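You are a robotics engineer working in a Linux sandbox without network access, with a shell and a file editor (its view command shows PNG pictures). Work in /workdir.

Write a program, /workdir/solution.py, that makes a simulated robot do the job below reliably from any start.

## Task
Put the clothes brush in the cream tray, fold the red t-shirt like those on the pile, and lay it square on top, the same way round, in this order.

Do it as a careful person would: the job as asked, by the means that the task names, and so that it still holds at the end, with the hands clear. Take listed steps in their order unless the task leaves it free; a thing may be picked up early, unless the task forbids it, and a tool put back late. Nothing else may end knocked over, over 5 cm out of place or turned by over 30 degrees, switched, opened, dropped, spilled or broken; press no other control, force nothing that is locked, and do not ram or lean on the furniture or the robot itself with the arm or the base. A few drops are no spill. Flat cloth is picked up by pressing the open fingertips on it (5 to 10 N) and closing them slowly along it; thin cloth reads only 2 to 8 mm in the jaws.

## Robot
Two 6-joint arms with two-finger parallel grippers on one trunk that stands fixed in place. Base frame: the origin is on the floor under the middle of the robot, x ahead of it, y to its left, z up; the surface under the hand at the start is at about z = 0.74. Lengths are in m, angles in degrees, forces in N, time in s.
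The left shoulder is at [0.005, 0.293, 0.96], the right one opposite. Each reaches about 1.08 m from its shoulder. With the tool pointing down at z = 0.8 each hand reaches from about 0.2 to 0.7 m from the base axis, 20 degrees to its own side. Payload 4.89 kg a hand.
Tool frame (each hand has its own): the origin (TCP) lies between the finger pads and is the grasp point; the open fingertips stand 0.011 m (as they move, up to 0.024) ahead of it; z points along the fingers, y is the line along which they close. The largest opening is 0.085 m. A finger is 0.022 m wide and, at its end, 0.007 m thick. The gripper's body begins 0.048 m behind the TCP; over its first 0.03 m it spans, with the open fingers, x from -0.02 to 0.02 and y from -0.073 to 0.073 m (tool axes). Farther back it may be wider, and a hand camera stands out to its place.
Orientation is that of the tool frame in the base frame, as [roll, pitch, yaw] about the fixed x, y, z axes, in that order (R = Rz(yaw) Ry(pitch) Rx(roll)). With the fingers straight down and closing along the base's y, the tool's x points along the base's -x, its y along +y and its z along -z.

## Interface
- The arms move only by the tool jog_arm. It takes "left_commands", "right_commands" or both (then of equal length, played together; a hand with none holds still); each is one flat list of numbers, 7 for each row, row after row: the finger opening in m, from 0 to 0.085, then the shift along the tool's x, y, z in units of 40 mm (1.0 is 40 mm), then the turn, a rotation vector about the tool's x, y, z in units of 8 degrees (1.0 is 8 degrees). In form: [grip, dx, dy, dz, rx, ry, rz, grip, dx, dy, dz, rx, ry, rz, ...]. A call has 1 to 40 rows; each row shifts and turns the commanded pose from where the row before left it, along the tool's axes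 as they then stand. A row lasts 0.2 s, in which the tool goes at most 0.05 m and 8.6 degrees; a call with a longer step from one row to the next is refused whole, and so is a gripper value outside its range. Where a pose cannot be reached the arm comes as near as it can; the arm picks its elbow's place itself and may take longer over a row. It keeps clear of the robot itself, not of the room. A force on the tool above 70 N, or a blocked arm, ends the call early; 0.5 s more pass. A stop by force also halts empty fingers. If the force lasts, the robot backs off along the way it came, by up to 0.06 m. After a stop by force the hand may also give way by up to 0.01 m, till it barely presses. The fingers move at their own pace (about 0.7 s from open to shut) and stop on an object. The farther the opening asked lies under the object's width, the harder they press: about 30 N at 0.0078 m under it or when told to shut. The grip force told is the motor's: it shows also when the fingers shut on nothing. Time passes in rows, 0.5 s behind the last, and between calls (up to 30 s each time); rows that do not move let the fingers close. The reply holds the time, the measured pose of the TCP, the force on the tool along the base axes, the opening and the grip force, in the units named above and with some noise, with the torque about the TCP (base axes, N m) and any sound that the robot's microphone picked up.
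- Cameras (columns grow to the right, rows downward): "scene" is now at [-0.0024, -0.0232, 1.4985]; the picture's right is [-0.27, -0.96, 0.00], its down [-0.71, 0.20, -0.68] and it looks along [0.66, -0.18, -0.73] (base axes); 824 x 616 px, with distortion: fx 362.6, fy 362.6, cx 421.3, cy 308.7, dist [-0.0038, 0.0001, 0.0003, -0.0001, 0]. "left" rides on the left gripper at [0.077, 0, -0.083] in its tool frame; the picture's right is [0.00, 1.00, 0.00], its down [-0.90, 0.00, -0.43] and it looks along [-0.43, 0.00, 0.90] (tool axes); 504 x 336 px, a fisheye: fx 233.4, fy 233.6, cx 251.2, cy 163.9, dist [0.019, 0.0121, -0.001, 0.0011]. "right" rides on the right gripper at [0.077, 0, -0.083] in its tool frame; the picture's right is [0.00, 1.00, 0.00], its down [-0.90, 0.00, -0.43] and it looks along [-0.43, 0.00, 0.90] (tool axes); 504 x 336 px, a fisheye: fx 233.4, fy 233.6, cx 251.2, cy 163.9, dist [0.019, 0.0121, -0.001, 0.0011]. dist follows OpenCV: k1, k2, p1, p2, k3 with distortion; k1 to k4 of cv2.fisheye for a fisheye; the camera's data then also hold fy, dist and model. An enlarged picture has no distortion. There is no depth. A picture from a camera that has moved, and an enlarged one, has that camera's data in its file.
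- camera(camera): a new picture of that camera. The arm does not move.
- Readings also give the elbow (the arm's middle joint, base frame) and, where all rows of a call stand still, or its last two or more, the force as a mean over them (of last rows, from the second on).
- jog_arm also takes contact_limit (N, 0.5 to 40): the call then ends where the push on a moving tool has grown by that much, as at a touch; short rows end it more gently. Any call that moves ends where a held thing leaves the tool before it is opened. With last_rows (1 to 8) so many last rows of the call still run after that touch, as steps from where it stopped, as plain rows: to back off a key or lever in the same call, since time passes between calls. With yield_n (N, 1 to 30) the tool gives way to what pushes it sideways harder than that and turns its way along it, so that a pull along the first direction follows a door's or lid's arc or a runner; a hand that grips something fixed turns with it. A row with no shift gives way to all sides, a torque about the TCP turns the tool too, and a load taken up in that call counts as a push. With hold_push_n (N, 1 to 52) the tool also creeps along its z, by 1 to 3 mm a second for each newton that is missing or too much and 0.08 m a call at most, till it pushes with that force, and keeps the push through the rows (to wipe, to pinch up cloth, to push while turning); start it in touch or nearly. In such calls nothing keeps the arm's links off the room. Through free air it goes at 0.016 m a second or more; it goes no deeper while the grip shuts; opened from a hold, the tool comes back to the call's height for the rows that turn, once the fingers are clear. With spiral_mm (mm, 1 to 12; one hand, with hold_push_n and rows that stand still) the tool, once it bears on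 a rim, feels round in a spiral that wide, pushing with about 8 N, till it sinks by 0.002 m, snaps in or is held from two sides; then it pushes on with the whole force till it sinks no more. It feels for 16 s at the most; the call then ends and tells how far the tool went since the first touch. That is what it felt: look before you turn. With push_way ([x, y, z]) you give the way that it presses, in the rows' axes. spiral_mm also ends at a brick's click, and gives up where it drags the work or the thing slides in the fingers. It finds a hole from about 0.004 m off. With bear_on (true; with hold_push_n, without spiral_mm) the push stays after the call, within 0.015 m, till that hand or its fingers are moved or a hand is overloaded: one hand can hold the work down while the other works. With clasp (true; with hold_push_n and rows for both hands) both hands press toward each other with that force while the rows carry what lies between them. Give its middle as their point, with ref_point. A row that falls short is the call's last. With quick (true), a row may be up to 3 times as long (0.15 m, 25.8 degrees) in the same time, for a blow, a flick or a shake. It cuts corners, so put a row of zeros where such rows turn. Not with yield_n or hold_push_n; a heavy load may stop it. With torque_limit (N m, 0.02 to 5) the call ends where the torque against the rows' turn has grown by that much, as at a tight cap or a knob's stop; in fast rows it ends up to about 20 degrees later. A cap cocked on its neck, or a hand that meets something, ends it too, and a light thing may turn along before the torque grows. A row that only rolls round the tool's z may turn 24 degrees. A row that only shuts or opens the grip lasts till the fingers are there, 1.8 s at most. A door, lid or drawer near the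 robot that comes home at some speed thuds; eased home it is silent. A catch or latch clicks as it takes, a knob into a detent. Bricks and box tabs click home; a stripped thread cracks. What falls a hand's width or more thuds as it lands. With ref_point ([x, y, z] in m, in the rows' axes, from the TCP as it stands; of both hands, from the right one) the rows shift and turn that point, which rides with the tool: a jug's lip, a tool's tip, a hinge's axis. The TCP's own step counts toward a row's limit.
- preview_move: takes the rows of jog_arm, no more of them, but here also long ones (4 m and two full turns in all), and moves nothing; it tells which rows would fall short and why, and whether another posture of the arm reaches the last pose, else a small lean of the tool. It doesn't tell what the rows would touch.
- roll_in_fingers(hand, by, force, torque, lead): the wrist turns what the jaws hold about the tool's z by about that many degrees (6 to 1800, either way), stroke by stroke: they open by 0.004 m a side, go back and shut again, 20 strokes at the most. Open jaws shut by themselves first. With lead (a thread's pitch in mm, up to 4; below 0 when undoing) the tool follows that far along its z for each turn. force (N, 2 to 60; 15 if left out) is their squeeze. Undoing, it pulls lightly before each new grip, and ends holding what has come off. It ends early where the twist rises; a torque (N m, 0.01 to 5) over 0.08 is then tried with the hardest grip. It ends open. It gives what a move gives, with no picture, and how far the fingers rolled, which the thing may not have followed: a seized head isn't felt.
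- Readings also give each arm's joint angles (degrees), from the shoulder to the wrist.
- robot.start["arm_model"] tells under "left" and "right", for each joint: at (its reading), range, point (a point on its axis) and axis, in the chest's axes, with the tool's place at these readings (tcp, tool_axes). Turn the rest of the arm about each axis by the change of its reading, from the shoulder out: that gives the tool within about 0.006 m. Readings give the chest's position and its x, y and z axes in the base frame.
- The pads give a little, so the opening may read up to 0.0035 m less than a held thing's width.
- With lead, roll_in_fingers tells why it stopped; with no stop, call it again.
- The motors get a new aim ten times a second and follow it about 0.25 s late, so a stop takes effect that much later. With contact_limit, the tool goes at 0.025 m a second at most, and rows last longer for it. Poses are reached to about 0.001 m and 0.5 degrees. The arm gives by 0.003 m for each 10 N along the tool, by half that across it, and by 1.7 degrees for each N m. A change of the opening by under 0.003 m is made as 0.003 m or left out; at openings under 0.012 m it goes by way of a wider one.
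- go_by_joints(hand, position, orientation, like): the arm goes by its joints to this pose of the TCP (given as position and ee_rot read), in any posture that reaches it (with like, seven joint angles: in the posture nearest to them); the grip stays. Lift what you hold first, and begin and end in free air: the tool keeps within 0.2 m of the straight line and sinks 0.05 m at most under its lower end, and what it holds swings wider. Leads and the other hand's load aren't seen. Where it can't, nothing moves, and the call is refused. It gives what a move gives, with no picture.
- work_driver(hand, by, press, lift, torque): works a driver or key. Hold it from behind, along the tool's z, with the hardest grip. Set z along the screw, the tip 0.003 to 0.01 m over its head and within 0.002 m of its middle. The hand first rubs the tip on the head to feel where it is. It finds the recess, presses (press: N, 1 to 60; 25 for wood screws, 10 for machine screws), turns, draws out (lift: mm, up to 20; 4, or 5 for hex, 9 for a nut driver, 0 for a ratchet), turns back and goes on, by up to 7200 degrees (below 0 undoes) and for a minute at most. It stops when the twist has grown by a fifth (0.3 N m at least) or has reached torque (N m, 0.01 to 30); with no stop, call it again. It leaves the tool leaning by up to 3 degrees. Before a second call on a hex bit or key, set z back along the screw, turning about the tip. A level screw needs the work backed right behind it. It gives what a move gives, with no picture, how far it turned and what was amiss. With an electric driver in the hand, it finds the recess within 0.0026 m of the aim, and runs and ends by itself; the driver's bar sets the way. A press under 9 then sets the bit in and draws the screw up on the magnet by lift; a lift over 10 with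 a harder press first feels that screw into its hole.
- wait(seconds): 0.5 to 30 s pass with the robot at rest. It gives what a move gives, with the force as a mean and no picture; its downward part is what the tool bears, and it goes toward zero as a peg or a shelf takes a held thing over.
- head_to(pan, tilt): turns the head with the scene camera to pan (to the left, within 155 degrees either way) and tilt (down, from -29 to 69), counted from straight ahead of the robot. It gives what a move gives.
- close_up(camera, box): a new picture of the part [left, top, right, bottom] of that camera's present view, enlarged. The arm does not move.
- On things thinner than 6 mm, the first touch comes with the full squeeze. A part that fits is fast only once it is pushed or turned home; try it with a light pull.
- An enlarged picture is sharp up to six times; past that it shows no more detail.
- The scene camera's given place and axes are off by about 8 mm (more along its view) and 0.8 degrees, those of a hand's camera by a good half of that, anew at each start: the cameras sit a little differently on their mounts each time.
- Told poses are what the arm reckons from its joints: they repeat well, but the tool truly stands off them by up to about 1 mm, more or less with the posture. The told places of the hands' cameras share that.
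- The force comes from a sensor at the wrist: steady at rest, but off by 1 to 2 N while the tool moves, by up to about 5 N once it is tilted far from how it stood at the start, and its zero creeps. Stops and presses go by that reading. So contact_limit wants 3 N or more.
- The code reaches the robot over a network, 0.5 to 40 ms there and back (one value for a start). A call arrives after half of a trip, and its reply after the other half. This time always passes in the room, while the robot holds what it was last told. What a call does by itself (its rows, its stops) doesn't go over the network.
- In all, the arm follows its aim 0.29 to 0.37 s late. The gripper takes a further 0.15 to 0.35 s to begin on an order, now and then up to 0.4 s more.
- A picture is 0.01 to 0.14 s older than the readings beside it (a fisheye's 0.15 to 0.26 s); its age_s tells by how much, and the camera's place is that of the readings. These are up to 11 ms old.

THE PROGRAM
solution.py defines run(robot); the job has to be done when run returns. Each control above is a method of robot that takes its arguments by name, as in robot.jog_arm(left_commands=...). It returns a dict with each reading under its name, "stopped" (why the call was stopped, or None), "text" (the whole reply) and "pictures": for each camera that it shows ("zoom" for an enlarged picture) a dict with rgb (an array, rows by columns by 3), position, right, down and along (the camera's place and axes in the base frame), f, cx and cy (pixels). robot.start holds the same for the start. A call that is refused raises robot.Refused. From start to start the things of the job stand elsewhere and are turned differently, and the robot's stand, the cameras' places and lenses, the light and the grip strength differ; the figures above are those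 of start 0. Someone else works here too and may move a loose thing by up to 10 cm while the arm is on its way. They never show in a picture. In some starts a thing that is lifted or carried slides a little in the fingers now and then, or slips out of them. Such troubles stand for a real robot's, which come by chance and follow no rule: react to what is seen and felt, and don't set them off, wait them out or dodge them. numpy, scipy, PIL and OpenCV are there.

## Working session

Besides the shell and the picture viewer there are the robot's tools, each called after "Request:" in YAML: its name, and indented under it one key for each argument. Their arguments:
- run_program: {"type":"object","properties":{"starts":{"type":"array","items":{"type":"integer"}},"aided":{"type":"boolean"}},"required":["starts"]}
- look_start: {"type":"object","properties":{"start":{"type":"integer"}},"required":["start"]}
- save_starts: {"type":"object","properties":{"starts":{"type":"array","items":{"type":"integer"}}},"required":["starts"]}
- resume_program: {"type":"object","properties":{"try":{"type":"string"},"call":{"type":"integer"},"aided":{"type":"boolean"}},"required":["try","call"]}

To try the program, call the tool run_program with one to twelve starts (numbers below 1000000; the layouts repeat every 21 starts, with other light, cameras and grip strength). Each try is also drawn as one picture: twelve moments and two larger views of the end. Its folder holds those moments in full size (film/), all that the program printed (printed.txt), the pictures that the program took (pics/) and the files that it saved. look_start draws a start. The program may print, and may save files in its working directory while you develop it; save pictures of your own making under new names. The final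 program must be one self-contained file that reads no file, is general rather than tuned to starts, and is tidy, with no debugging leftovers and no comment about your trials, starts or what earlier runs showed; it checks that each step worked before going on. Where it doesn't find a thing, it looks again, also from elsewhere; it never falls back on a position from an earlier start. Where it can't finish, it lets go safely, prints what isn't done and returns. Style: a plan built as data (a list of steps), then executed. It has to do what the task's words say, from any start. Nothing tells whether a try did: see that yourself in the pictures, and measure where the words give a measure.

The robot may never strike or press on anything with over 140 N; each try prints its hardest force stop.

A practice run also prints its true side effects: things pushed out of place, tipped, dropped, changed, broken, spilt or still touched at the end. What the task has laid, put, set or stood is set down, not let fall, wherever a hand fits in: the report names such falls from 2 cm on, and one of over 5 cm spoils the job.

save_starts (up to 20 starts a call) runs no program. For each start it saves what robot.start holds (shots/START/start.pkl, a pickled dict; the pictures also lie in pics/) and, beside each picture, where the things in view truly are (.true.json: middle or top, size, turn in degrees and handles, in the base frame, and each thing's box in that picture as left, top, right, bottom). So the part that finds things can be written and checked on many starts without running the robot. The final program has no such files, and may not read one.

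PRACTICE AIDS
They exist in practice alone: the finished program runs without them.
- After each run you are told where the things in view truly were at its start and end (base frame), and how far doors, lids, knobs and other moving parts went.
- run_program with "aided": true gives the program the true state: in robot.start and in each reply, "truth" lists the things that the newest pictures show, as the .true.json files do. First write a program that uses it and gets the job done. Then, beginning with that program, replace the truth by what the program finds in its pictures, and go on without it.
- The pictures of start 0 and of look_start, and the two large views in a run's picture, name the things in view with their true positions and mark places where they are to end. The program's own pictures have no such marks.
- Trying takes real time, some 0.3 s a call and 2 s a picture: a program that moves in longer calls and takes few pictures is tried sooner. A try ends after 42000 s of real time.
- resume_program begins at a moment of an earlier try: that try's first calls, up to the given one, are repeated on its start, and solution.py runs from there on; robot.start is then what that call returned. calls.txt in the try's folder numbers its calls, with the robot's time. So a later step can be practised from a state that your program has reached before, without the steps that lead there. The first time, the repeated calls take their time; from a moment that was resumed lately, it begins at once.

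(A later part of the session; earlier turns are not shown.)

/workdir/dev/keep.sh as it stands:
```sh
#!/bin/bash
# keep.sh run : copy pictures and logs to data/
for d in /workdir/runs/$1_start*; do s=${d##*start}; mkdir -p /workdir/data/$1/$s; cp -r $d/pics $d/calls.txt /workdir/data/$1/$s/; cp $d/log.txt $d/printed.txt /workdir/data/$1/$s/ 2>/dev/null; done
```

Request:
run_program:
  starts: [63,64,65,66,68,69,70,71,75,82]
  aided: true

```text
start 63: the program ran to its end; ended at 741 s after 378 calls; force stops 0; side effects: none; picture: runs/035_start63/film.png
truly, at the start (base frame, m): clothes brush middle [0.693, -0.649, 0.794], turned -73.0 degrees; staff tray top [0.581, 0.167, 0.744], turned -88.0 degrees; red t-shirt middle [0.716, -0.3, 0.781], its own corners (two of the hem, then the upper outer ends) [[0.573, -0.295, 0.742], [0.711, -0.283, 0.741], [0.653, -0.398, 0.743], [0.628, -0.243, 0.741]], the middle of its top edge [0.853, -0.272, 0.749], 13% lying open; cream tray middle [0.581, 0.167, 0.751], turned -88.0 degrees
truly, at the end (base frame, m): clothes brush middle [0.581, 0.167, 0.759], turned -87.0 degrees; staff tray top [0.581, 0.167, 0.744], turned -88.0 degrees; red t-shirt middle [0.702, -0.701, 0.79], its own corners (two of the hem, then the upper outer ends) [[0.834, -0.611, 0.781], [0.855, -0.74, 0.78], [0.712, -0.677, 0.78], [0.772, -0.668, 0.78]], the middle of its top edge [0.885, -0.67, 0.781], 31% lying open; folded red t-shirt middle [0.725, -0.701, 0.769], turned -79.0 degrees; folded red t-shirt middle [0.746, -0.672, 0.749], turned -81.0 degrees
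SETBACK check_fold the shirt does not lie square on the pile
SETBACK lay_flat a move was cut short (out of reach)
SETBACK push_pile_back the pile does not slide to its place
SETBACK push_pile_back the pile does not slide to its place
SETBACK push_pile_back the pile does not slide to its place

start 64: the program ran to its end; ended at 483 s after 270 calls; force stops 0; side effects: none; picture: runs/035_start64/film.png
truly, at the start (base frame, m): clothes brush middle [0.723, -0.331, 0.794], turned -80.0 degrees; staff tray top [0.69, 0.476, 0.744], turned -93.0 degrees; red t-shirt middle [0.809, 0.129, 0.781], its own corners (two of the hem, then the upper outer ends) [[0.68, 0.189, 0.742], [0.812, 0.147, 0.741], [0.714, 0.063, 0.743], [0.75, 0.215, 0.741]], the middle of its top edge [0.948, 0.102, 0.749], 13% lying open; folded red t-shirt middle [0.763, -0.399, 0.769], turned -91.0 degrees; folded red t-shirt middle [0.78, -0.406, 0.749], turned -94.0 degrees; cream tray middle [0.69, 0.476, 0.751], turned -93.0 degrees
truly, at the end (base frame, m): clothes brush middle [0.697, 0.484, 0.759], turned -93.0 degrees; staff tray top [0.69, 0.477, 0.744], turned -93.0 degrees; red t-shirt middle [0.745, -0.389, 0.79], its own corners (two of the hem, then the upper outer ends) [[0.874, -0.305, 0.785], [0.856, -0.391, 0.78], [0.801, -0.326, 0.782], [0.8, -0.365, 0.79]], the middle of its top edge [0.937, -0.392, 0.781], 30% lying open; folded red t-shirt middle [0.759, -0.398, 0.769], turned -88.0 degrees
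SETBACK check_halved the halved shirt is askew, or not as long as those on the pile

start 65: the program ran to its end; ended at 599 s after 346 calls; force stops 0; side effects: none; picture: runs/035_start65/film.png
truly, at the start (base frame, m): clothes brush middle [0.623, -0.282, 0.794], turned -85.0 degrees; staff tray top [0.577, 0.545, 0.744], turned -97.0 degrees; red t-shirt middle [0.687, 0.154, 0.781], its own corners (two of the hem, then the upper outer ends) [[0.569, 0.235, 0.742], [0.692, 0.172, 0.741], [0.582, 0.105, 0.743], [0.643, 0.25, 0.741]], the middle of its top edge [0.818, 0.104, 0.749], 13% lying open; cream tray middle [0.577, 0.545, 0.751], turned -97.0 degrees; folded red t-shirt middle [0.656, -0.353, 0.769], turned -96.0 degrees; folded red t-shirt middle [0.673, -0.362, 0.749], turned -99.0 degrees
truly, at the end (base frame, m): clothes brush middle [0.581, 0.549, 0.759], turned -97.0 degrees; staff tray top [0.577, 0.545, 0.744], turned -97.0 degrees; red t-shirt middle [0.642, -0.342, 0.79], its own corners (two of the hem, then the upper outer ends) [[0.787, -0.307, 0.781], [0.766, -0.423, 0.781], [0.695, -0.308, 0.78], [0.703, -0.33, 0.79]], the middle of its top edge [0.827, -0.369, 0.781], 30% lying open; folded red t-shirt middle [0.656, -0.353, 0.769], turned -96.0 degrees; folded red t-shirt middle [0.673, -0.362, 0.749], turned -99.0 degrees
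SETBACK check_fold the shirt's print does not show on top
SETBACK fold_in_half the right hand has lost the shirt

start 66: the program ran to its end; ended at 271 s after 157 calls; force stops 0; side effects: none; picture: runs/035_start66/film.png
truly, at the start (base frame, m): clothes brush middle [0.615, -0.428, 0.794], turned -87.0 degrees; staff tray top [0.578, 0.265, 0.744], turned -92.0 degrees; red t-shirt middle [0.72, -0.159, 0.781], its own corners (two of the hem, then the upper outer ends) [[0.579, -0.14, 0.742], [0.717, -0.141, 0.741], [0.649, -0.25, 0.743], [0.638, -0.093, 0.741]], the middle of its top edge [0.86, -0.143, 0.749], 13% lying open; cream tray middle [0.578, 0.265, 0.751], turned -92.0 degrees; folded red t-shirt middle [0.646, -0.499, 0.769], turned -98.0 degrees; folded red t-shirt middle [0.661, -0.514, 0.749], turned -100.0 degrees
truly, at the end (base frame, m): clothes brush middle [0.586, 0.267, 0.759], turned -92.0 degrees; staff tray top [0.578, 0.265, 0.744], turned -92.0 degrees; red t-shirt middle [0.628, -0.491, 0.79], its own corners (two of the hem, then the upper outer ends) [[0.776, -0.42, 0.79], [0.742, -0.514, 0.78], [0.701, -0.45, 0.78], [0.667, -0.502, 0.784]], the middle of its top edge [0.821, -0.486, 0.781], 30% lying open; cream tray middle [0.578, 0.265, 0.751], turned -92.0 degrees

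start 68: the program ran to its end; ended at 393 s after 225 calls; force stops 0; side effects: none; picture: runs/035_start68/film.png
truly, at the start (base frame, m): clothes brush middle [0.608, -0.27, 0.794], turned -90.0 degrees; staff tray top [0.552, 0.564, 0.744], turned -91.0 degrees; red t-shirt middle [0.681, 0.138, 0.781], its own corners (two of the hem, then the upper outer ends) [[0.538, 0.15, 0.742], [0.677, 0.156, 0.741], [0.614, 0.044, 0.743], [0.595, 0.2, 0.741]], the middle of its top edge [0.819, 0.161, 0.749], 13% lying open; folded red t-shirt middle [0.635, -0.343, 0.769], turned -101.0 degrees; cream tray middle [0.552, 0.564, 0.751], turned -91.0 degrees; folded red t-shirt middle [0.649, -0.353, 0.749], turned -104.0 degrees
truly, at the end (base frame, m): clothes brush middle [0.55, 0.569, 0.759], turned -90.0 degrees; staff tray top [0.552, 0.564, 0.744], turned -91.0 degrees; red t-shirt middle [0.629, -0.339, 0.79], its own corners (two of the hem, then the upper outer ends) [[0.767, -0.334, 0.781], [0.743, -0.428, 0.792], [0.691, -0.303, 0.78], [0.693, -0.353, 0.784]], the middle of its top edge [0.804, -0.386, 0.781], 30% lying open; folded red t-shirt middle [0.635, -0.343, 0.769], turned -101.0 degrees; folded red t-shirt middle [0.649, -0.353, 0.749], turned -104.0 degrees
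SETBACK fold_in_half the right hand has lost the shirt

start 69: the program ran to its end; ended at 285 s after 167 calls; force stops 0; side effects: none; picture: runs/035_start69/film.png
truly, at the start (base frame, m): clothes brush middle [0.698, -0.329, 0.794], turned -87.0 degrees; staff tray top [0.748, 0.369, 0.744], turned -96.0 degrees; red t-shirt middle [0.818, 0.013, 0.781], its own corners (two of the hem, then the upper outer ends) [[0.721, 0.118, 0.742], [0.827, 0.029, 0.741], [0.705, -0.012, 0.743], [0.796, 0.116, 0.741]], the middle of its top edge [0.936, -0.064, 0.749], 13% lying open; cream tray middle [0.748, 0.369, 0.751], turned -96.0 degrees; folded red t-shirt middle [0.728, -0.401, 0.769], turned -98.0 degrees; folded red t-shirt middle [0.744, -0.414, 0.749], turned -101.0 degrees
truly, at the end (base frame, m): clothes brush middle [0.752, 0.37, 0.759], turned -95.0 degrees; staff tray top [0.748, 0.369, 0.744], turned -96.0 degrees; red t-shirt middle [0.71, -0.394, 0.789], its own corners (two of the hem, then the upper outer ends) [[0.824, -0.305, 0.796], [0.832, -0.425, 0.78], [0.767, -0.355, 0.78], [0.764, -0.384, 0.785]], the middle of its top edge [0.899, -0.407, 0.781], 30% lying open; cream tray middle [0.748, 0.369, 0.751], turned -96.0 degrees; folded red t-shirt middle [0.723, -0.401, 0.769], turned -94.0 degrees

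start 70: the program ran to its end; ended at 403 s after 315 calls; force stops 0; side effects: staff pile was pushed out of place; pressed on the robot itself with the arm or base; picture: runs/035_start70/film.png
truly, at the start (base frame, m): clothes brush middle [0.319, -0.737, 0.794], turned -124.0 degrees; staff tray top [0.831, -0.143, 0.744], turned -132.0 degrees; red t-shirt middle [0.698, -0.491, 0.781], its own corners (two of the hem, then the upper outer ends) [[0.639, -0.361, 0.742], [0.712, -0.479, 0.741], [0.583, -0.48, 0.743], [0.71, -0.387, 0.741]], the middle of its top edge [0.786, -0.601, 0.749], 13% lying open; folded red t-shirt middle [0.3, -0.812, 0.769], turned -135.0 degrees; cream tray middle [0.831, -0.143, 0.751], turned -132.0 degrees; folded red t-shirt middle [0.304, -0.833, 0.749], turned -138.0 degrees
truly, at the end (base frame, m): clothes brush middle [0.836, -0.142, 0.759], turned -132.0 degrees; staff tray top [0.831, -0.143, 0.744], turned -132.0 degrees; red t-shirt middle [0.619, -0.313, 0.781], its own corners (two of the hem, then the upper outer ends) [[0.686, -0.253, 0.745], [0.519, -0.203, 0.708], [0.595, -0.343, 0.741], [0.634, -0.267, 0.8]], the middle of its top edge [0.685, -0.293, 0.763], 13% lying open
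SETBACK open_out a move was cut short (out of reach)
SETBACK open_out a move was cut short (out of reach)
SETBACK open_out a move with the shirt was cut short (stopped in row 4 (right hand): the arm was blocked (forearm on the robot's body); the commanded pose is now the measured one)
SETBACK push_pile_back the pile does not slide to its place
SETBACK push_pile_back the pile does not slide to its place
SETBACK push_pile_back the pile does not slide to its place

start 71: the program ran to its end; ended at 483 s after 276 calls; force stops 0; side effects: none; picture: runs/035_start71/film.png
truly, at the start (base frame, m): clothes brush middle [0.658, -0.372, 0.794], turned -76.0 degrees; staff tray top [0.553, 0.391, 0.744], turned -86.0 degrees; red t-shirt middle [0.704, 0.03, 0.781], its own corners (two of the hem, then the upper outer ends) [[0.578, 0.097, 0.742], [0.707, 0.048, 0.741], [0.606, -0.031, 0.743], [0.649, 0.12, 0.741]], the middle of its top edge [0.841, -0.003, 0.749], 13% lying open; folded red t-shirt middle [0.702, -0.436, 0.769], turned -87.0 degrees; cream tray middle [0.553, 0.391, 0.751], turned -86.0 degrees; folded red t-shirt middle [0.72, -0.444, 0.749], turned -89.0 degrees
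truly, at the end (base frame, m): clothes brush middle [0.567, 0.396, 0.759], turned -86.0 degrees; staff tray top [0.553, 0.391, 0.744], turned -86.0 degrees; red t-shirt middle [0.682, -0.43, 0.79], its own corners (two of the hem, then the upper outer ends) [[0.816, -0.328, 0.784], [0.789, -0.431, 0.783], [0.734, -0.37, 0.781], [0.726, -0.409, 0.784]], the middle of its top edge [0.869, -0.405, 0.781], 30% lying open; folded red t-shirt middle [0.698, -0.438, 0.769], turned -83.0 degrees; folded red t-shirt middle [0.717, -0.426, 0.749], turned -84.0 degrees
SETBACK check_fold the folded shirt is not smooth

start 75: the program ran to its end; ended at 526 s after 283 calls; force stops 0; side effects: none; picture: runs/035_start75/film.png
truly, at the start (base frame, m): clothes brush middle [0.518, -0.048, 0.794], turned -60.0 degrees; staff tray top [0.47, 0.646, 0.744], turned -87.0 degrees; red t-shirt middle [0.643, 0.243, 0.781], its own corners (two of the hem, then the upper outer ends) [[0.508, 0.288, 0.742], [0.644, 0.261, 0.741], [0.556, 0.167, 0.743], [0.575, 0.323, 0.741]], the middle of its top edge [0.783, 0.232, 0.749], 13% lying open; cream tray middle [0.47, 0.646, 0.751], turned -87.0 degrees; folded red t-shirt middle [0.579, -0.097, 0.769], turned -70.0 degrees; folded red t-shirt middle [0.594, -0.099, 0.749], turned -73.0 degrees
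truly, at the end (base frame, m): clothes brush middle [0.475, 0.644, 0.759], turned -87.0 degrees; staff tray top [0.47, 0.646, 0.744], turned -87.0 degrees; red t-shirt middle [0.865, 0.257, 0.748], its own corners (two of the hem, then the upper outer ends) [[0.73, 0.178, 0.742], [0.983, -0.026, 0.754], [0.606, 0.094, 0.749], [0.942, 0.621, 0.764]], the middle of its top edge [0.689, 0.428, 0.742], 57% lying open; folded red t-shirt middle [0.577, -0.096, 0.769], turned -66.0 degrees; folded red t-shirt middle [0.591, -0.099, 0.749], turned -67.0 degrees
SETBACK check_fold the folded shirt is not smooth
SETBACK check_halved the halved shirt is askew, or not as long as those on the pile
SETBACK open_out a sleeve lies under other cloth

start 82: the program ran to its end; ended at 400 s after 240 calls; force stops 0; side effects: none; picture: runs/035_start82/film.png
truly, at the start (base frame, m): clothes brush middle [0.57, -0.381, 0.794], turned -82.0 degrees; staff tray top [0.502, 0.41, 0.744], turned -94.0 degrees; red t-shirt middle [0.559, 0.029, 0.781], its own corners (two of the hem, then the upper outer ends) [[0.417, 0.024, 0.742], [0.553, 0.047, 0.741], [0.505, -0.073, 0.743], [0.467, 0.08, 0.741]], the middle of its top edge [0.694, 0.069, 0.749], 13% lying open; folded red t-shirt middle [0.608, -0.449, 0.769], turned -93.0 degrees; cream tray middle [0.502, 0.41, 0.751], turned -94.0 degrees; folded red t-shirt middle [0.625, -0.458, 0.749], turned -95.0 degrees
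truly, at the end (base frame, m): clothes brush middle [0.505, 0.413, 0.759], turned -93.0 degrees; staff tray top [0.502, 0.41, 0.744], turned -94.0 degrees; red t-shirt middle [0.591, -0.444, 0.79], its own corners (two of the hem, then the upper outer ends) [[0.733, -0.37, 0.79], [0.722, -0.493, 0.786], [0.637, -0.402, 0.78], [0.652, -0.421, 0.782]], the middle of its top edge [0.776, -0.444, 0.781], 31% lying open; folded red t-shirt middle [0.6, -0.452, 0.769], turned -89.0 degrees; folded red t-shirt middle [0.617, -0.45, 0.749], turned -91.0 degrees
SETBACK open_out a sleeve lies under other cloth
```

```bash
cd /workdir; sh dev/keep.sh 035; for s in 63 64 65 66 68 69 71 75 82; do echo "$s: $(grep -h 'PAT' data/035/$s/log.txt | sed 's/PAT ([^)]*)//' | tr '\n' '|') before: $(grep -A1 '^end' data/035/$s/log.txt | grep truth | sed -E 's/.*\]\] [0-9.]+ ([0-9.]+) .*/\1/' | tr '\n' ' ')"; done; cat dev/packs.py dev/fl.sh; python3 dev/packs.py 035 63 64 65 66 68 69 71 75 82
```

```text
63:  0.049 0.817| 0.053 0.813| 0.048 0.813| before: 0.816 0.821 0.813 
64:  0.050 0.811| 0.051 0.811| 0.050 0.811| before: 0.826 0.811 
65:  0.050 0.814| 0.051 0.812| 0.048 0.812| before: 0.827 0.814 0.812 
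66:  0.051 0.814| 0.052 0.814| 0.049 0.814| before: 0.826 0.814 
68:  0.050 0.813| 0.050 0.813| 0.050 0.813| before: 0.816 0.813 
69:  0.050 0.81| 0.049 0.81| 0.050 0.81| before: 0.815 0.81 
71:  0.050 0.813| 0.051 0.813| 0.051 0.813| before: 0.825 0.825 0.813 
75:  before: 0.827 
82:  0.051 0.813| 0.051 0.813| 0.050 0.811| before: 0.817 0.811 
"""packs.py run start... : rectified packet views taken by the photo step"""
import sys; sys.path.insert(0,'/workdir/dev')
from plan import *
def pic_times(run,s):
    calls=[c.split() for c in open(f'/workdir/data/{run}/{s}/calls.txt').read().strip().split('\n')]
    names=[os.path.basename(f) for f in sorted(glob.glob(f'/workdir/data/{run}/{s}/pics/*.png'))]
    calls=[c for c in calls if c[3] in('close_up','camera')]
    names=names[-len(calls):]
    return [(float(c[1]),n) for c,n in zip(calls,names)]
def photos(run,s):
    out=[]; pt=pic_times(run,s)
    for F,t in re.findall(r'true pile (Frame.*?) mine.*?\nend t ([0-9.]+)',log(run,s),re.S):
        out.append((eval(F),[n for tt,n in pt if tt>=float(t)-0.3 and 'zoom' in n][0][:3]))
    return out
if __name__=='__main__':
  run=sys.argv[1]; ims=[]
  for s in sys.argv[2:]:
    for F,n in photos(run,s): ims.append(view(pic(run,s,n),F,tag=f'{s}:{n}'))
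  tools.save('/tmp/m.png',ims,min(len(ims),5))
r=$1; shift; for s in "$@"; do f=/workdir/data/$r/$s/log.txt; echo -n "$s: "; sed -n '/== open_out/,$p' $f | grep "^hang\|   lifted\|^taut\|Could\|^==\|^length\|^check " | sed -E "s/ t [0-9].*//; s/   lifted //; s/'left': /L/; s/'right': /R/; s/, [0-9.]+\)/)/g; s/[{}()]//g; s/ T .*//; s/^(length [0-9.]+).*/\1/; s/([LR])0\.00/\1/g; s/== (.)[a-z]*_?(.).*/\U\1\2/; s/Could not.*/FAIL/; s/hang 0/h/; s/taut 0/w/; s/overhang 0/o/; s/pleats 0/p/" | tr '\n' ' '; echo; grep -A1 "^end" $f | grep truth | sed -E 's/.*(\[[^]]*\])\] 0\.[0-9]+ (0\.[0-9]+)/     neck \1 top \2/; s/, /,/g; s/\b0\././g'; done
```

View /tmp/m.png

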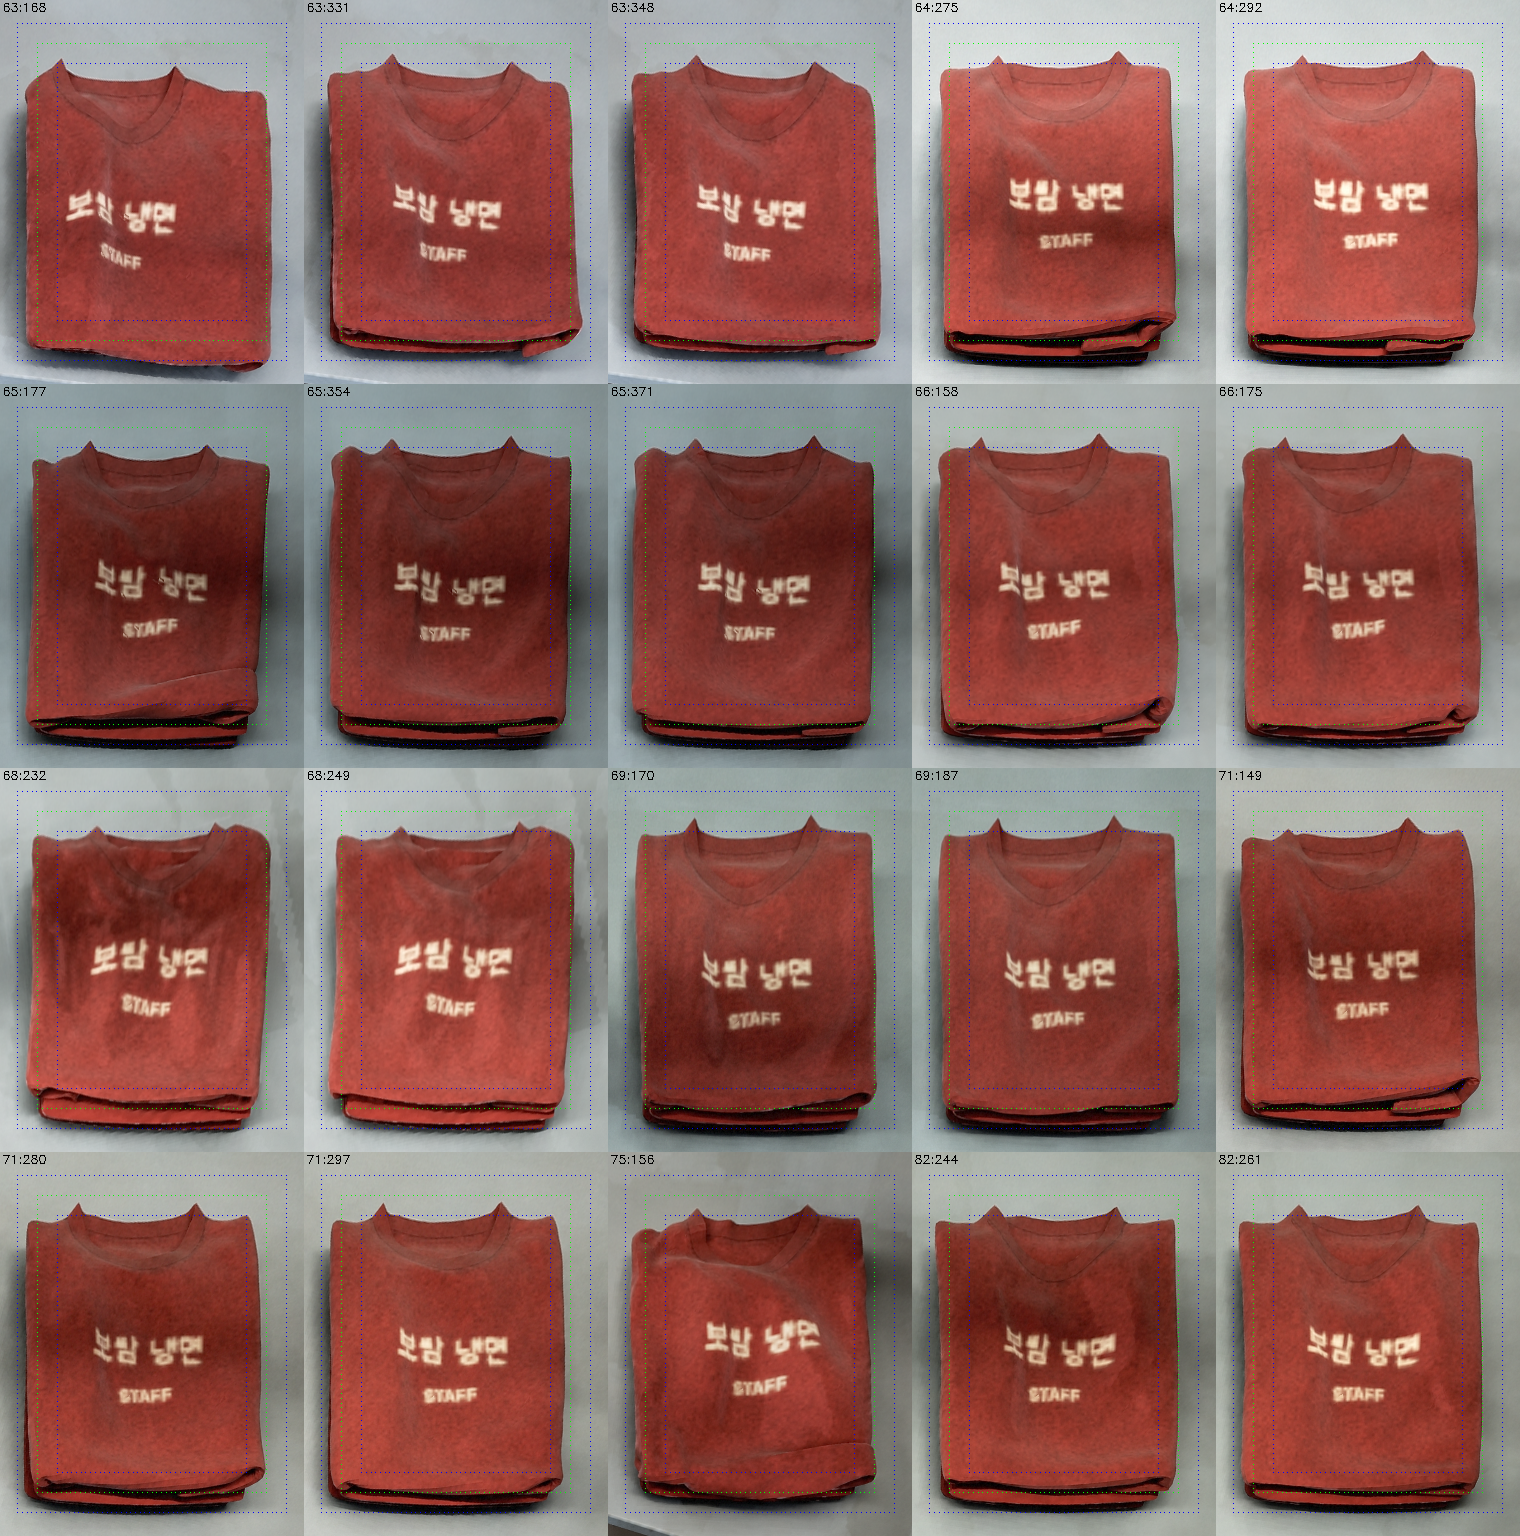

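```bash
cd /workdir && sh dev/fl.sh 035 63 64 65 66 68 69 71 75 82 2>&1 | cut -c1-900 | grep -v neck; grep -n "STOPPED" data/035/{63,64,65,66,68,69,71,75,82}/log.txt | grep -v "no longer\|left the" | cut -c1-250
```

```text
63: OO h.528 L39 h.700 R39 w.689 LF L36, R39 w.481 FI L36, R39 w.461 CH length 0.372 CB DP FO L53, R48 w.266 TV CF check [-0.037  0.035] turn -12.8 overh.00000 p.000000 FAIL MR OO R73 h.512 L48 h.696 R39 w.671 LF FAIL OO R64 h.612 L48 h.740 R48 w.749 LF L48, R45 w.561 FI L36, R39 w.495 CH length 0.358 CB DP FO L76, R67 w.285 TV CF check [-0.035  0.009] turn -12.7 overh.00000 p.000000 P  PP FAIL PP FAIL PP FAIL 
64: OO h.516 L36 h.724 R22 w.746 LF L61, R36 w.472 FI L5, R36 w.452 CH length 0.326 FAIL OO R5 h.580 L47 h.648 R61 h.632 L5 h.760 R36 w.748 LF L5, R36 w.507 FI L4, R36 w.468 CH length 0.368 CB DP FO L65, R68 w.277 TV CF check [-0.017 -0.001] turn -2.9 overh.00000 p.000000 P  PP 
65: OO h.496 L37 h.628 R68 h.640 L43 h.684 R43 w.759 LF L53, R47 w.517 FI L37, R4 w.466 CH length 0.358 CB DP FO L68, R53 w.278 TV CF FAIL MR OO R77 h.472 L47 h.560 R59 h.616 L43 h.740 R37 w.781 LF L59, R43 w.505 FI L4, R47 w.487 FAIL OO h.596 R47 h.720 L43 w.747 LF L53, R37 w.487 FI L37, R43 w.478 CH length 0.365 CB DP FO L47, R59 w.268 TV CF check [-0.029  0.008] turn -10.3 overh.00000 p.000000 P  PP 
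66: OO h.496 L42 h.764 R42 w.769 LF L46, R3 w.513 FI L46, R42 w.476 CH length 0.363 CB DP FO L68, R68 w.275 TV CF check [-0.027  0.013] turn -4.3 overh.00000 p.000030 P  PP 
68: OO h.488 L47 h.780 R32 w.776 LF L45, R35 w.512 FI L45, R45 w.477 FAIL OO h.624 R47 h.728 L65 h.660 R45 h.736 L35 w.735 LF L45, R35 w.491 FI L45, R53 w.475 CH length 0.366 CB DP FO L65, R47 w.262 TV CF check [-0.019  0.002] turn 1.0 overh.00000 p.000000 P  PP 
69: OO h.484 L47 h.756 R32 w.796 LF L36, R36 w.506 FI L36, R36 w.463 CH length 0.360 CB DP FO L61, R65 w.283 TV CF check [-0.031  0.005] turn 2.3 overh.00000 p.000000 P  PP 
71: OO h.488 L36 h.764 R4 w.753 LF L43, R36 w.501 FI L43, R4 w.474 CH length 0.359 CB DP FO L65, R65 w.280 TV CF check [-0.026  0.003] turn 8.8 overh.00000 p.000114 FAIL MR OO R43 h.444 L43 h.680 R79 h.612 L36 h.728 R6 w.739 LF L43, R36 w.507 FI L4, R43 w.471 CH length 0.363 CB DP FO L36, R65 w.271 TV CF check [-0.026  0.002] turn 6.0 overh.00000 p.000016 P  PP 
75: OO h.484 L43 h.720 R32 w.733 LF L32, R43 w.508 FI L4, R36 w.468 CH length 0.358 CB DP FO L68, R4 w.261 TV CF check [-0.011 -0.005] turn 6.8 overh.00000 p.000356 FAIL MR OO R68 h.428 L61 h.724 R43 w.713 LF L4, R32 w.553 FI L79, R4 w.528 CH length 0.376 FAIL OO R47 h.604 L47 h.632 R43 h.664 L4 w.671 FAIL PP 
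82: OO h.496 L44 h.640 R44 h.652 L4 h.684 R44 w.664 FAIL OO R4 h.624 L36 h.760 R4 w.762 LF L29, R4 w.498 FI L44, R36 w.467 CH length 0.358 CB DP FO L47, R65 w.283 TV CF check [-0.025  0.002] turn 4.2 overh.00000 p.000000 P  PP 
data/035/63/log.txt:135:STOPPED 358.2 None ['left hand out of reach, approached as far as the arm can: row 14 (row 14: joint 3 at its end (1 is at the shoulder); short by 0.017 m and 4.0 degrees)']
```

```bash
cd /workdir && for s in 65 68; do n=$(grep -n "Could not fold the shirt in half" data/035/$s/log.txt | cut -d: -f1); sed -n "$((n-8)),$((n+2))p" data/035/$s/log.txt | cut -c1-250; echo; done; sed -n '126,137p' data/035/63/log.txt | cut -c1-330; sed -n '/== push_pile_back/,$p' data/035/63/log.txt | head -14 | cut -c1-200
```

```text
print 218 [[0.4048116423983378, 0.41716179012643284, 0.4590447051802099], [-0.02623477635386622, 0.02208800597094116, 0.05459722400693615]]
== fold_in_half 405.2
   site 39 Frame(origin=array([0.44 , 0.106]), yaw=6.75)
pinch {'left': (-92, 0, 'z -0.0013', 7.7, 0.004, 28.5), 'right': (88, 0, 'z -0.0013', 6.3, 0.0053, 5.2)} 412.6
   lifted {'left': (0.004, 29.2), 'right': (0.0047, 3.6)}
taut 0.487 T 0.6 418.2
half hold w 0.487 T 0.6 t 418.2 real 5722 | l [0.862, 0.402, 1.169] y-83 t[16.0, 0.0] F[0.7, 0.1, -1.6] o0.004 g28.9 | r [0.909, -0.083, 1.166] y97 t[40.0, 8.0] F[-1.1, 1.1, -1.4] o0.0 g23.6
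     truth [[0.792, 0.531, 0.892], [0.872, 0.348, 0.741], [0.891, 0.238, 0.741], [0.943, 0.442, 0.939], [0.872, 0.548, 0.807]] 0.11 1.165 
Could not fold the shirt in half: the right hand has lost the shirt.
failed t 423.9 real 5806 | l [0.45, 0.342, 0.78] y-83 t[-10.0, 5.0] F[-0.1, -0.1, 0.1] o0.004 g29.0 | r [0.49, -0.122, 0.778] y97 t[29.0, -4.0] F[-0.3, 0.2, -0.8] o0.0 g23.1
     truth [[0.652, 0.446, 0.741], [0.854, 0.366, 0.742], [0.887, 0.256, 0.741], [0.633, 0.435, 0.754], [0.732, 0.529, 0.742]] 0.27 0.807 

print 152 [[0.4131969814581902, 0.42077633497766986, 0.428344324978177], [-0.005690212394843604, 0.02435481813330375, 0.05186578393057969]]
== fold_in_half 151.5
   site 46 Frame(origin=array([0.416, 0.146]), yaw=-0.375)
pinch {'left': (-90, 0, 'z -0.0013', 7.3, 0.0047, 7.9), 'right': (90, 0, 'z -0.0013', 5.6, 0.0047, 3.7)} 158.9
   lifted {'left': (0.0045, 6.4), 'right': (0.0045, 3.2)}
taut 0.477 T -1.1 164.5
half hold w 0.477 T -1.1 t 164.5 real 1815 | l [0.872, 0.381, 1.17] y-90 t[16.0, -0.0] F[0.5, 0.8, 0.5] o0.0045 g6.8 | r [0.862, -0.096, 1.167] y90 t[32.0, 0.0] F[-1.2, -1.3, -0.5] o0.0 g7.6
     truth [[0.852, 0.547, 0.891], [0.857, 0.242, 0.741], [0.908, 0.116, 0.742], [0.913, 0.494, 0.949], [0.908, 0.44, 0.761]] 0.12 1.162 
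Could not fold the shirt in half: the right hand has lost the shirt.
failed t 170.1 real 1919 | l [0.455, 0.377, 0.78] y-91 t[-10.0, -0.0] F[1.1, 0.6, 0.7] o0.0045 g6.1 | r [0.436, -0.079, 0.777] y89 t[30.0, -8.0] F[-0.7, -1.1, -0.1] o0.0 g25.1
     truth [[0.705, 0.468, 0.742], [0.847, 0.293, 0.741], [0.906, 0.173, 0.741], [0.648, 0.49, 0.752], [0.804, 0.476, 0.744]] 0.28 0.8 

taut 0.671 T 2.2 342.8
diag hold t 342.8 real 4132 | l [0.509, 0.15, 1.278] y-0 t[0.0, 0.0] F[-0.3, -2.3, -0.8] o0.0048 g38.2 | r [0.508, -0.521, 1.278] y0 t[-0.0, 0.0] F[-0.4, 2.2, -0.9] o0.0039 g39.0
     truth [[0.511, -0.359, 1.241], [0.506, -0.523, 1.205], [0.587, -0.463, 1.097], [0.493, 0.149, 1.255], [0.475, -0.183, 1.198]] 0.19 1.278 
diag laid t 353.7 real 4301 | l [0.808, 0.288, 1.021] y-10 t[0.0, -0.0] F[-0.1, -0.7, -0.5] o0.0395 g0.0 | r [0.493, -0.496, 1.141] y-10 t[0.0, 0.0] F[0.2, 0.3, 0.2] o0.04 g0.0
     truth [[1.02, -0.355, 0.787], [1.02, -0.519, 0.744], [0.966, -0.462, 0.741], [1.0, 0.134, 0.748], [0.969, -0.182, 0.777]] 0.24 0.794 
   fit 0.049 shift -0.206 [ 0.025 -0.006] [0.658 0.03 ] [[0.22363443898847446, -0.27683953412338097], [-0.2756009119462576, -0.24810869083833628]] seen [0.057 0.14  0.148 0.121 0.088 0.059 0.058 0.037 0.017 0.   ]
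sleeves {'left': (array([ 0.949, -0.445]), 70.19476445316234), 'right': (array([ 1.001, -0.463]), 89.38281658591318)}
== lay_flat 353.7
   site 29 Frame(origin=array([ 0.468, -0.159]), yaw=0)
STOPPED 358.2 None ['left hand out of reach, approached as far as the arm can: row 14 (row 14: joint 3 at its end (1 is at the shoulder); short by 0.017 m and 4.0 degrees)']
Could not lay the shirt flat: a move was cut short (out of reach).
failed t 358.2 real 4309 | l [0.903, -0.263, 0.88] y-40 t[44.0, -39.0] F[1.7, 1.9, 2.3] o0.0496 g0.0 | r [0.889, -0.477, 0.911] y52 t[14.0, 22.0] F[-1.6, -1.1, 0.7] o0.0501 g0.0
== push_pile_back 587.3
   box [0.395 0.309] contrast 0.74 Frame(origin=array([ 0.643, -0.312]), yaw=11.5)
push right -0.404 0.006 0.0 30.0 cost 3
STOPPED 600.8 stopped in row 3 (right hand): the held thing left the tool; the commanded pose is now the measured one ['stopped in row 3 (right hand): the held thing left the tool; the commanded pose 
   box [0.395 0.309] contrast 0.62 Frame(origin=array([ 0.722, -0.737]), yaw=15.0)
push right 0.026 0.015 0.0 10.0 cost 27
   box [0.395 0.309] contrast 0.62 Frame(origin=array([ 0.721, -0.728]), yaw=15.5)
push right 0.017 0.014 0.0 10.0 cost 24
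   box [0.395 0.309] contrast 0.60 Frame(origin=array([ 0.722, -0.73 ]), yaw=15.0)
push right 0.020 0.014 0.0 10.0 cost 24
Could not push the pile back to its place: the pile does not slide to its place.
failed t 636.6 real 6939 | l [0.549, 0.242, 1.02] y-20 t[0.0, -0.0] F[0.0, -0.4, 0.2] o0.0249 g0.1 | r [0.732, -0.882, 0.939] y105 t[5.0, 10.0] F[-1.0, -0.5, 0.9] o0.07 g0.0
     truth [[0.834, -0.611, 0.781], [0.855, -0.74, 0.78], [0.712, -0.677, 0.78], [0.772, -0.668, 0.78], [0.885, -0.671, 0.781]] 0.31 0.813 
== push_pile_back 640.1
```

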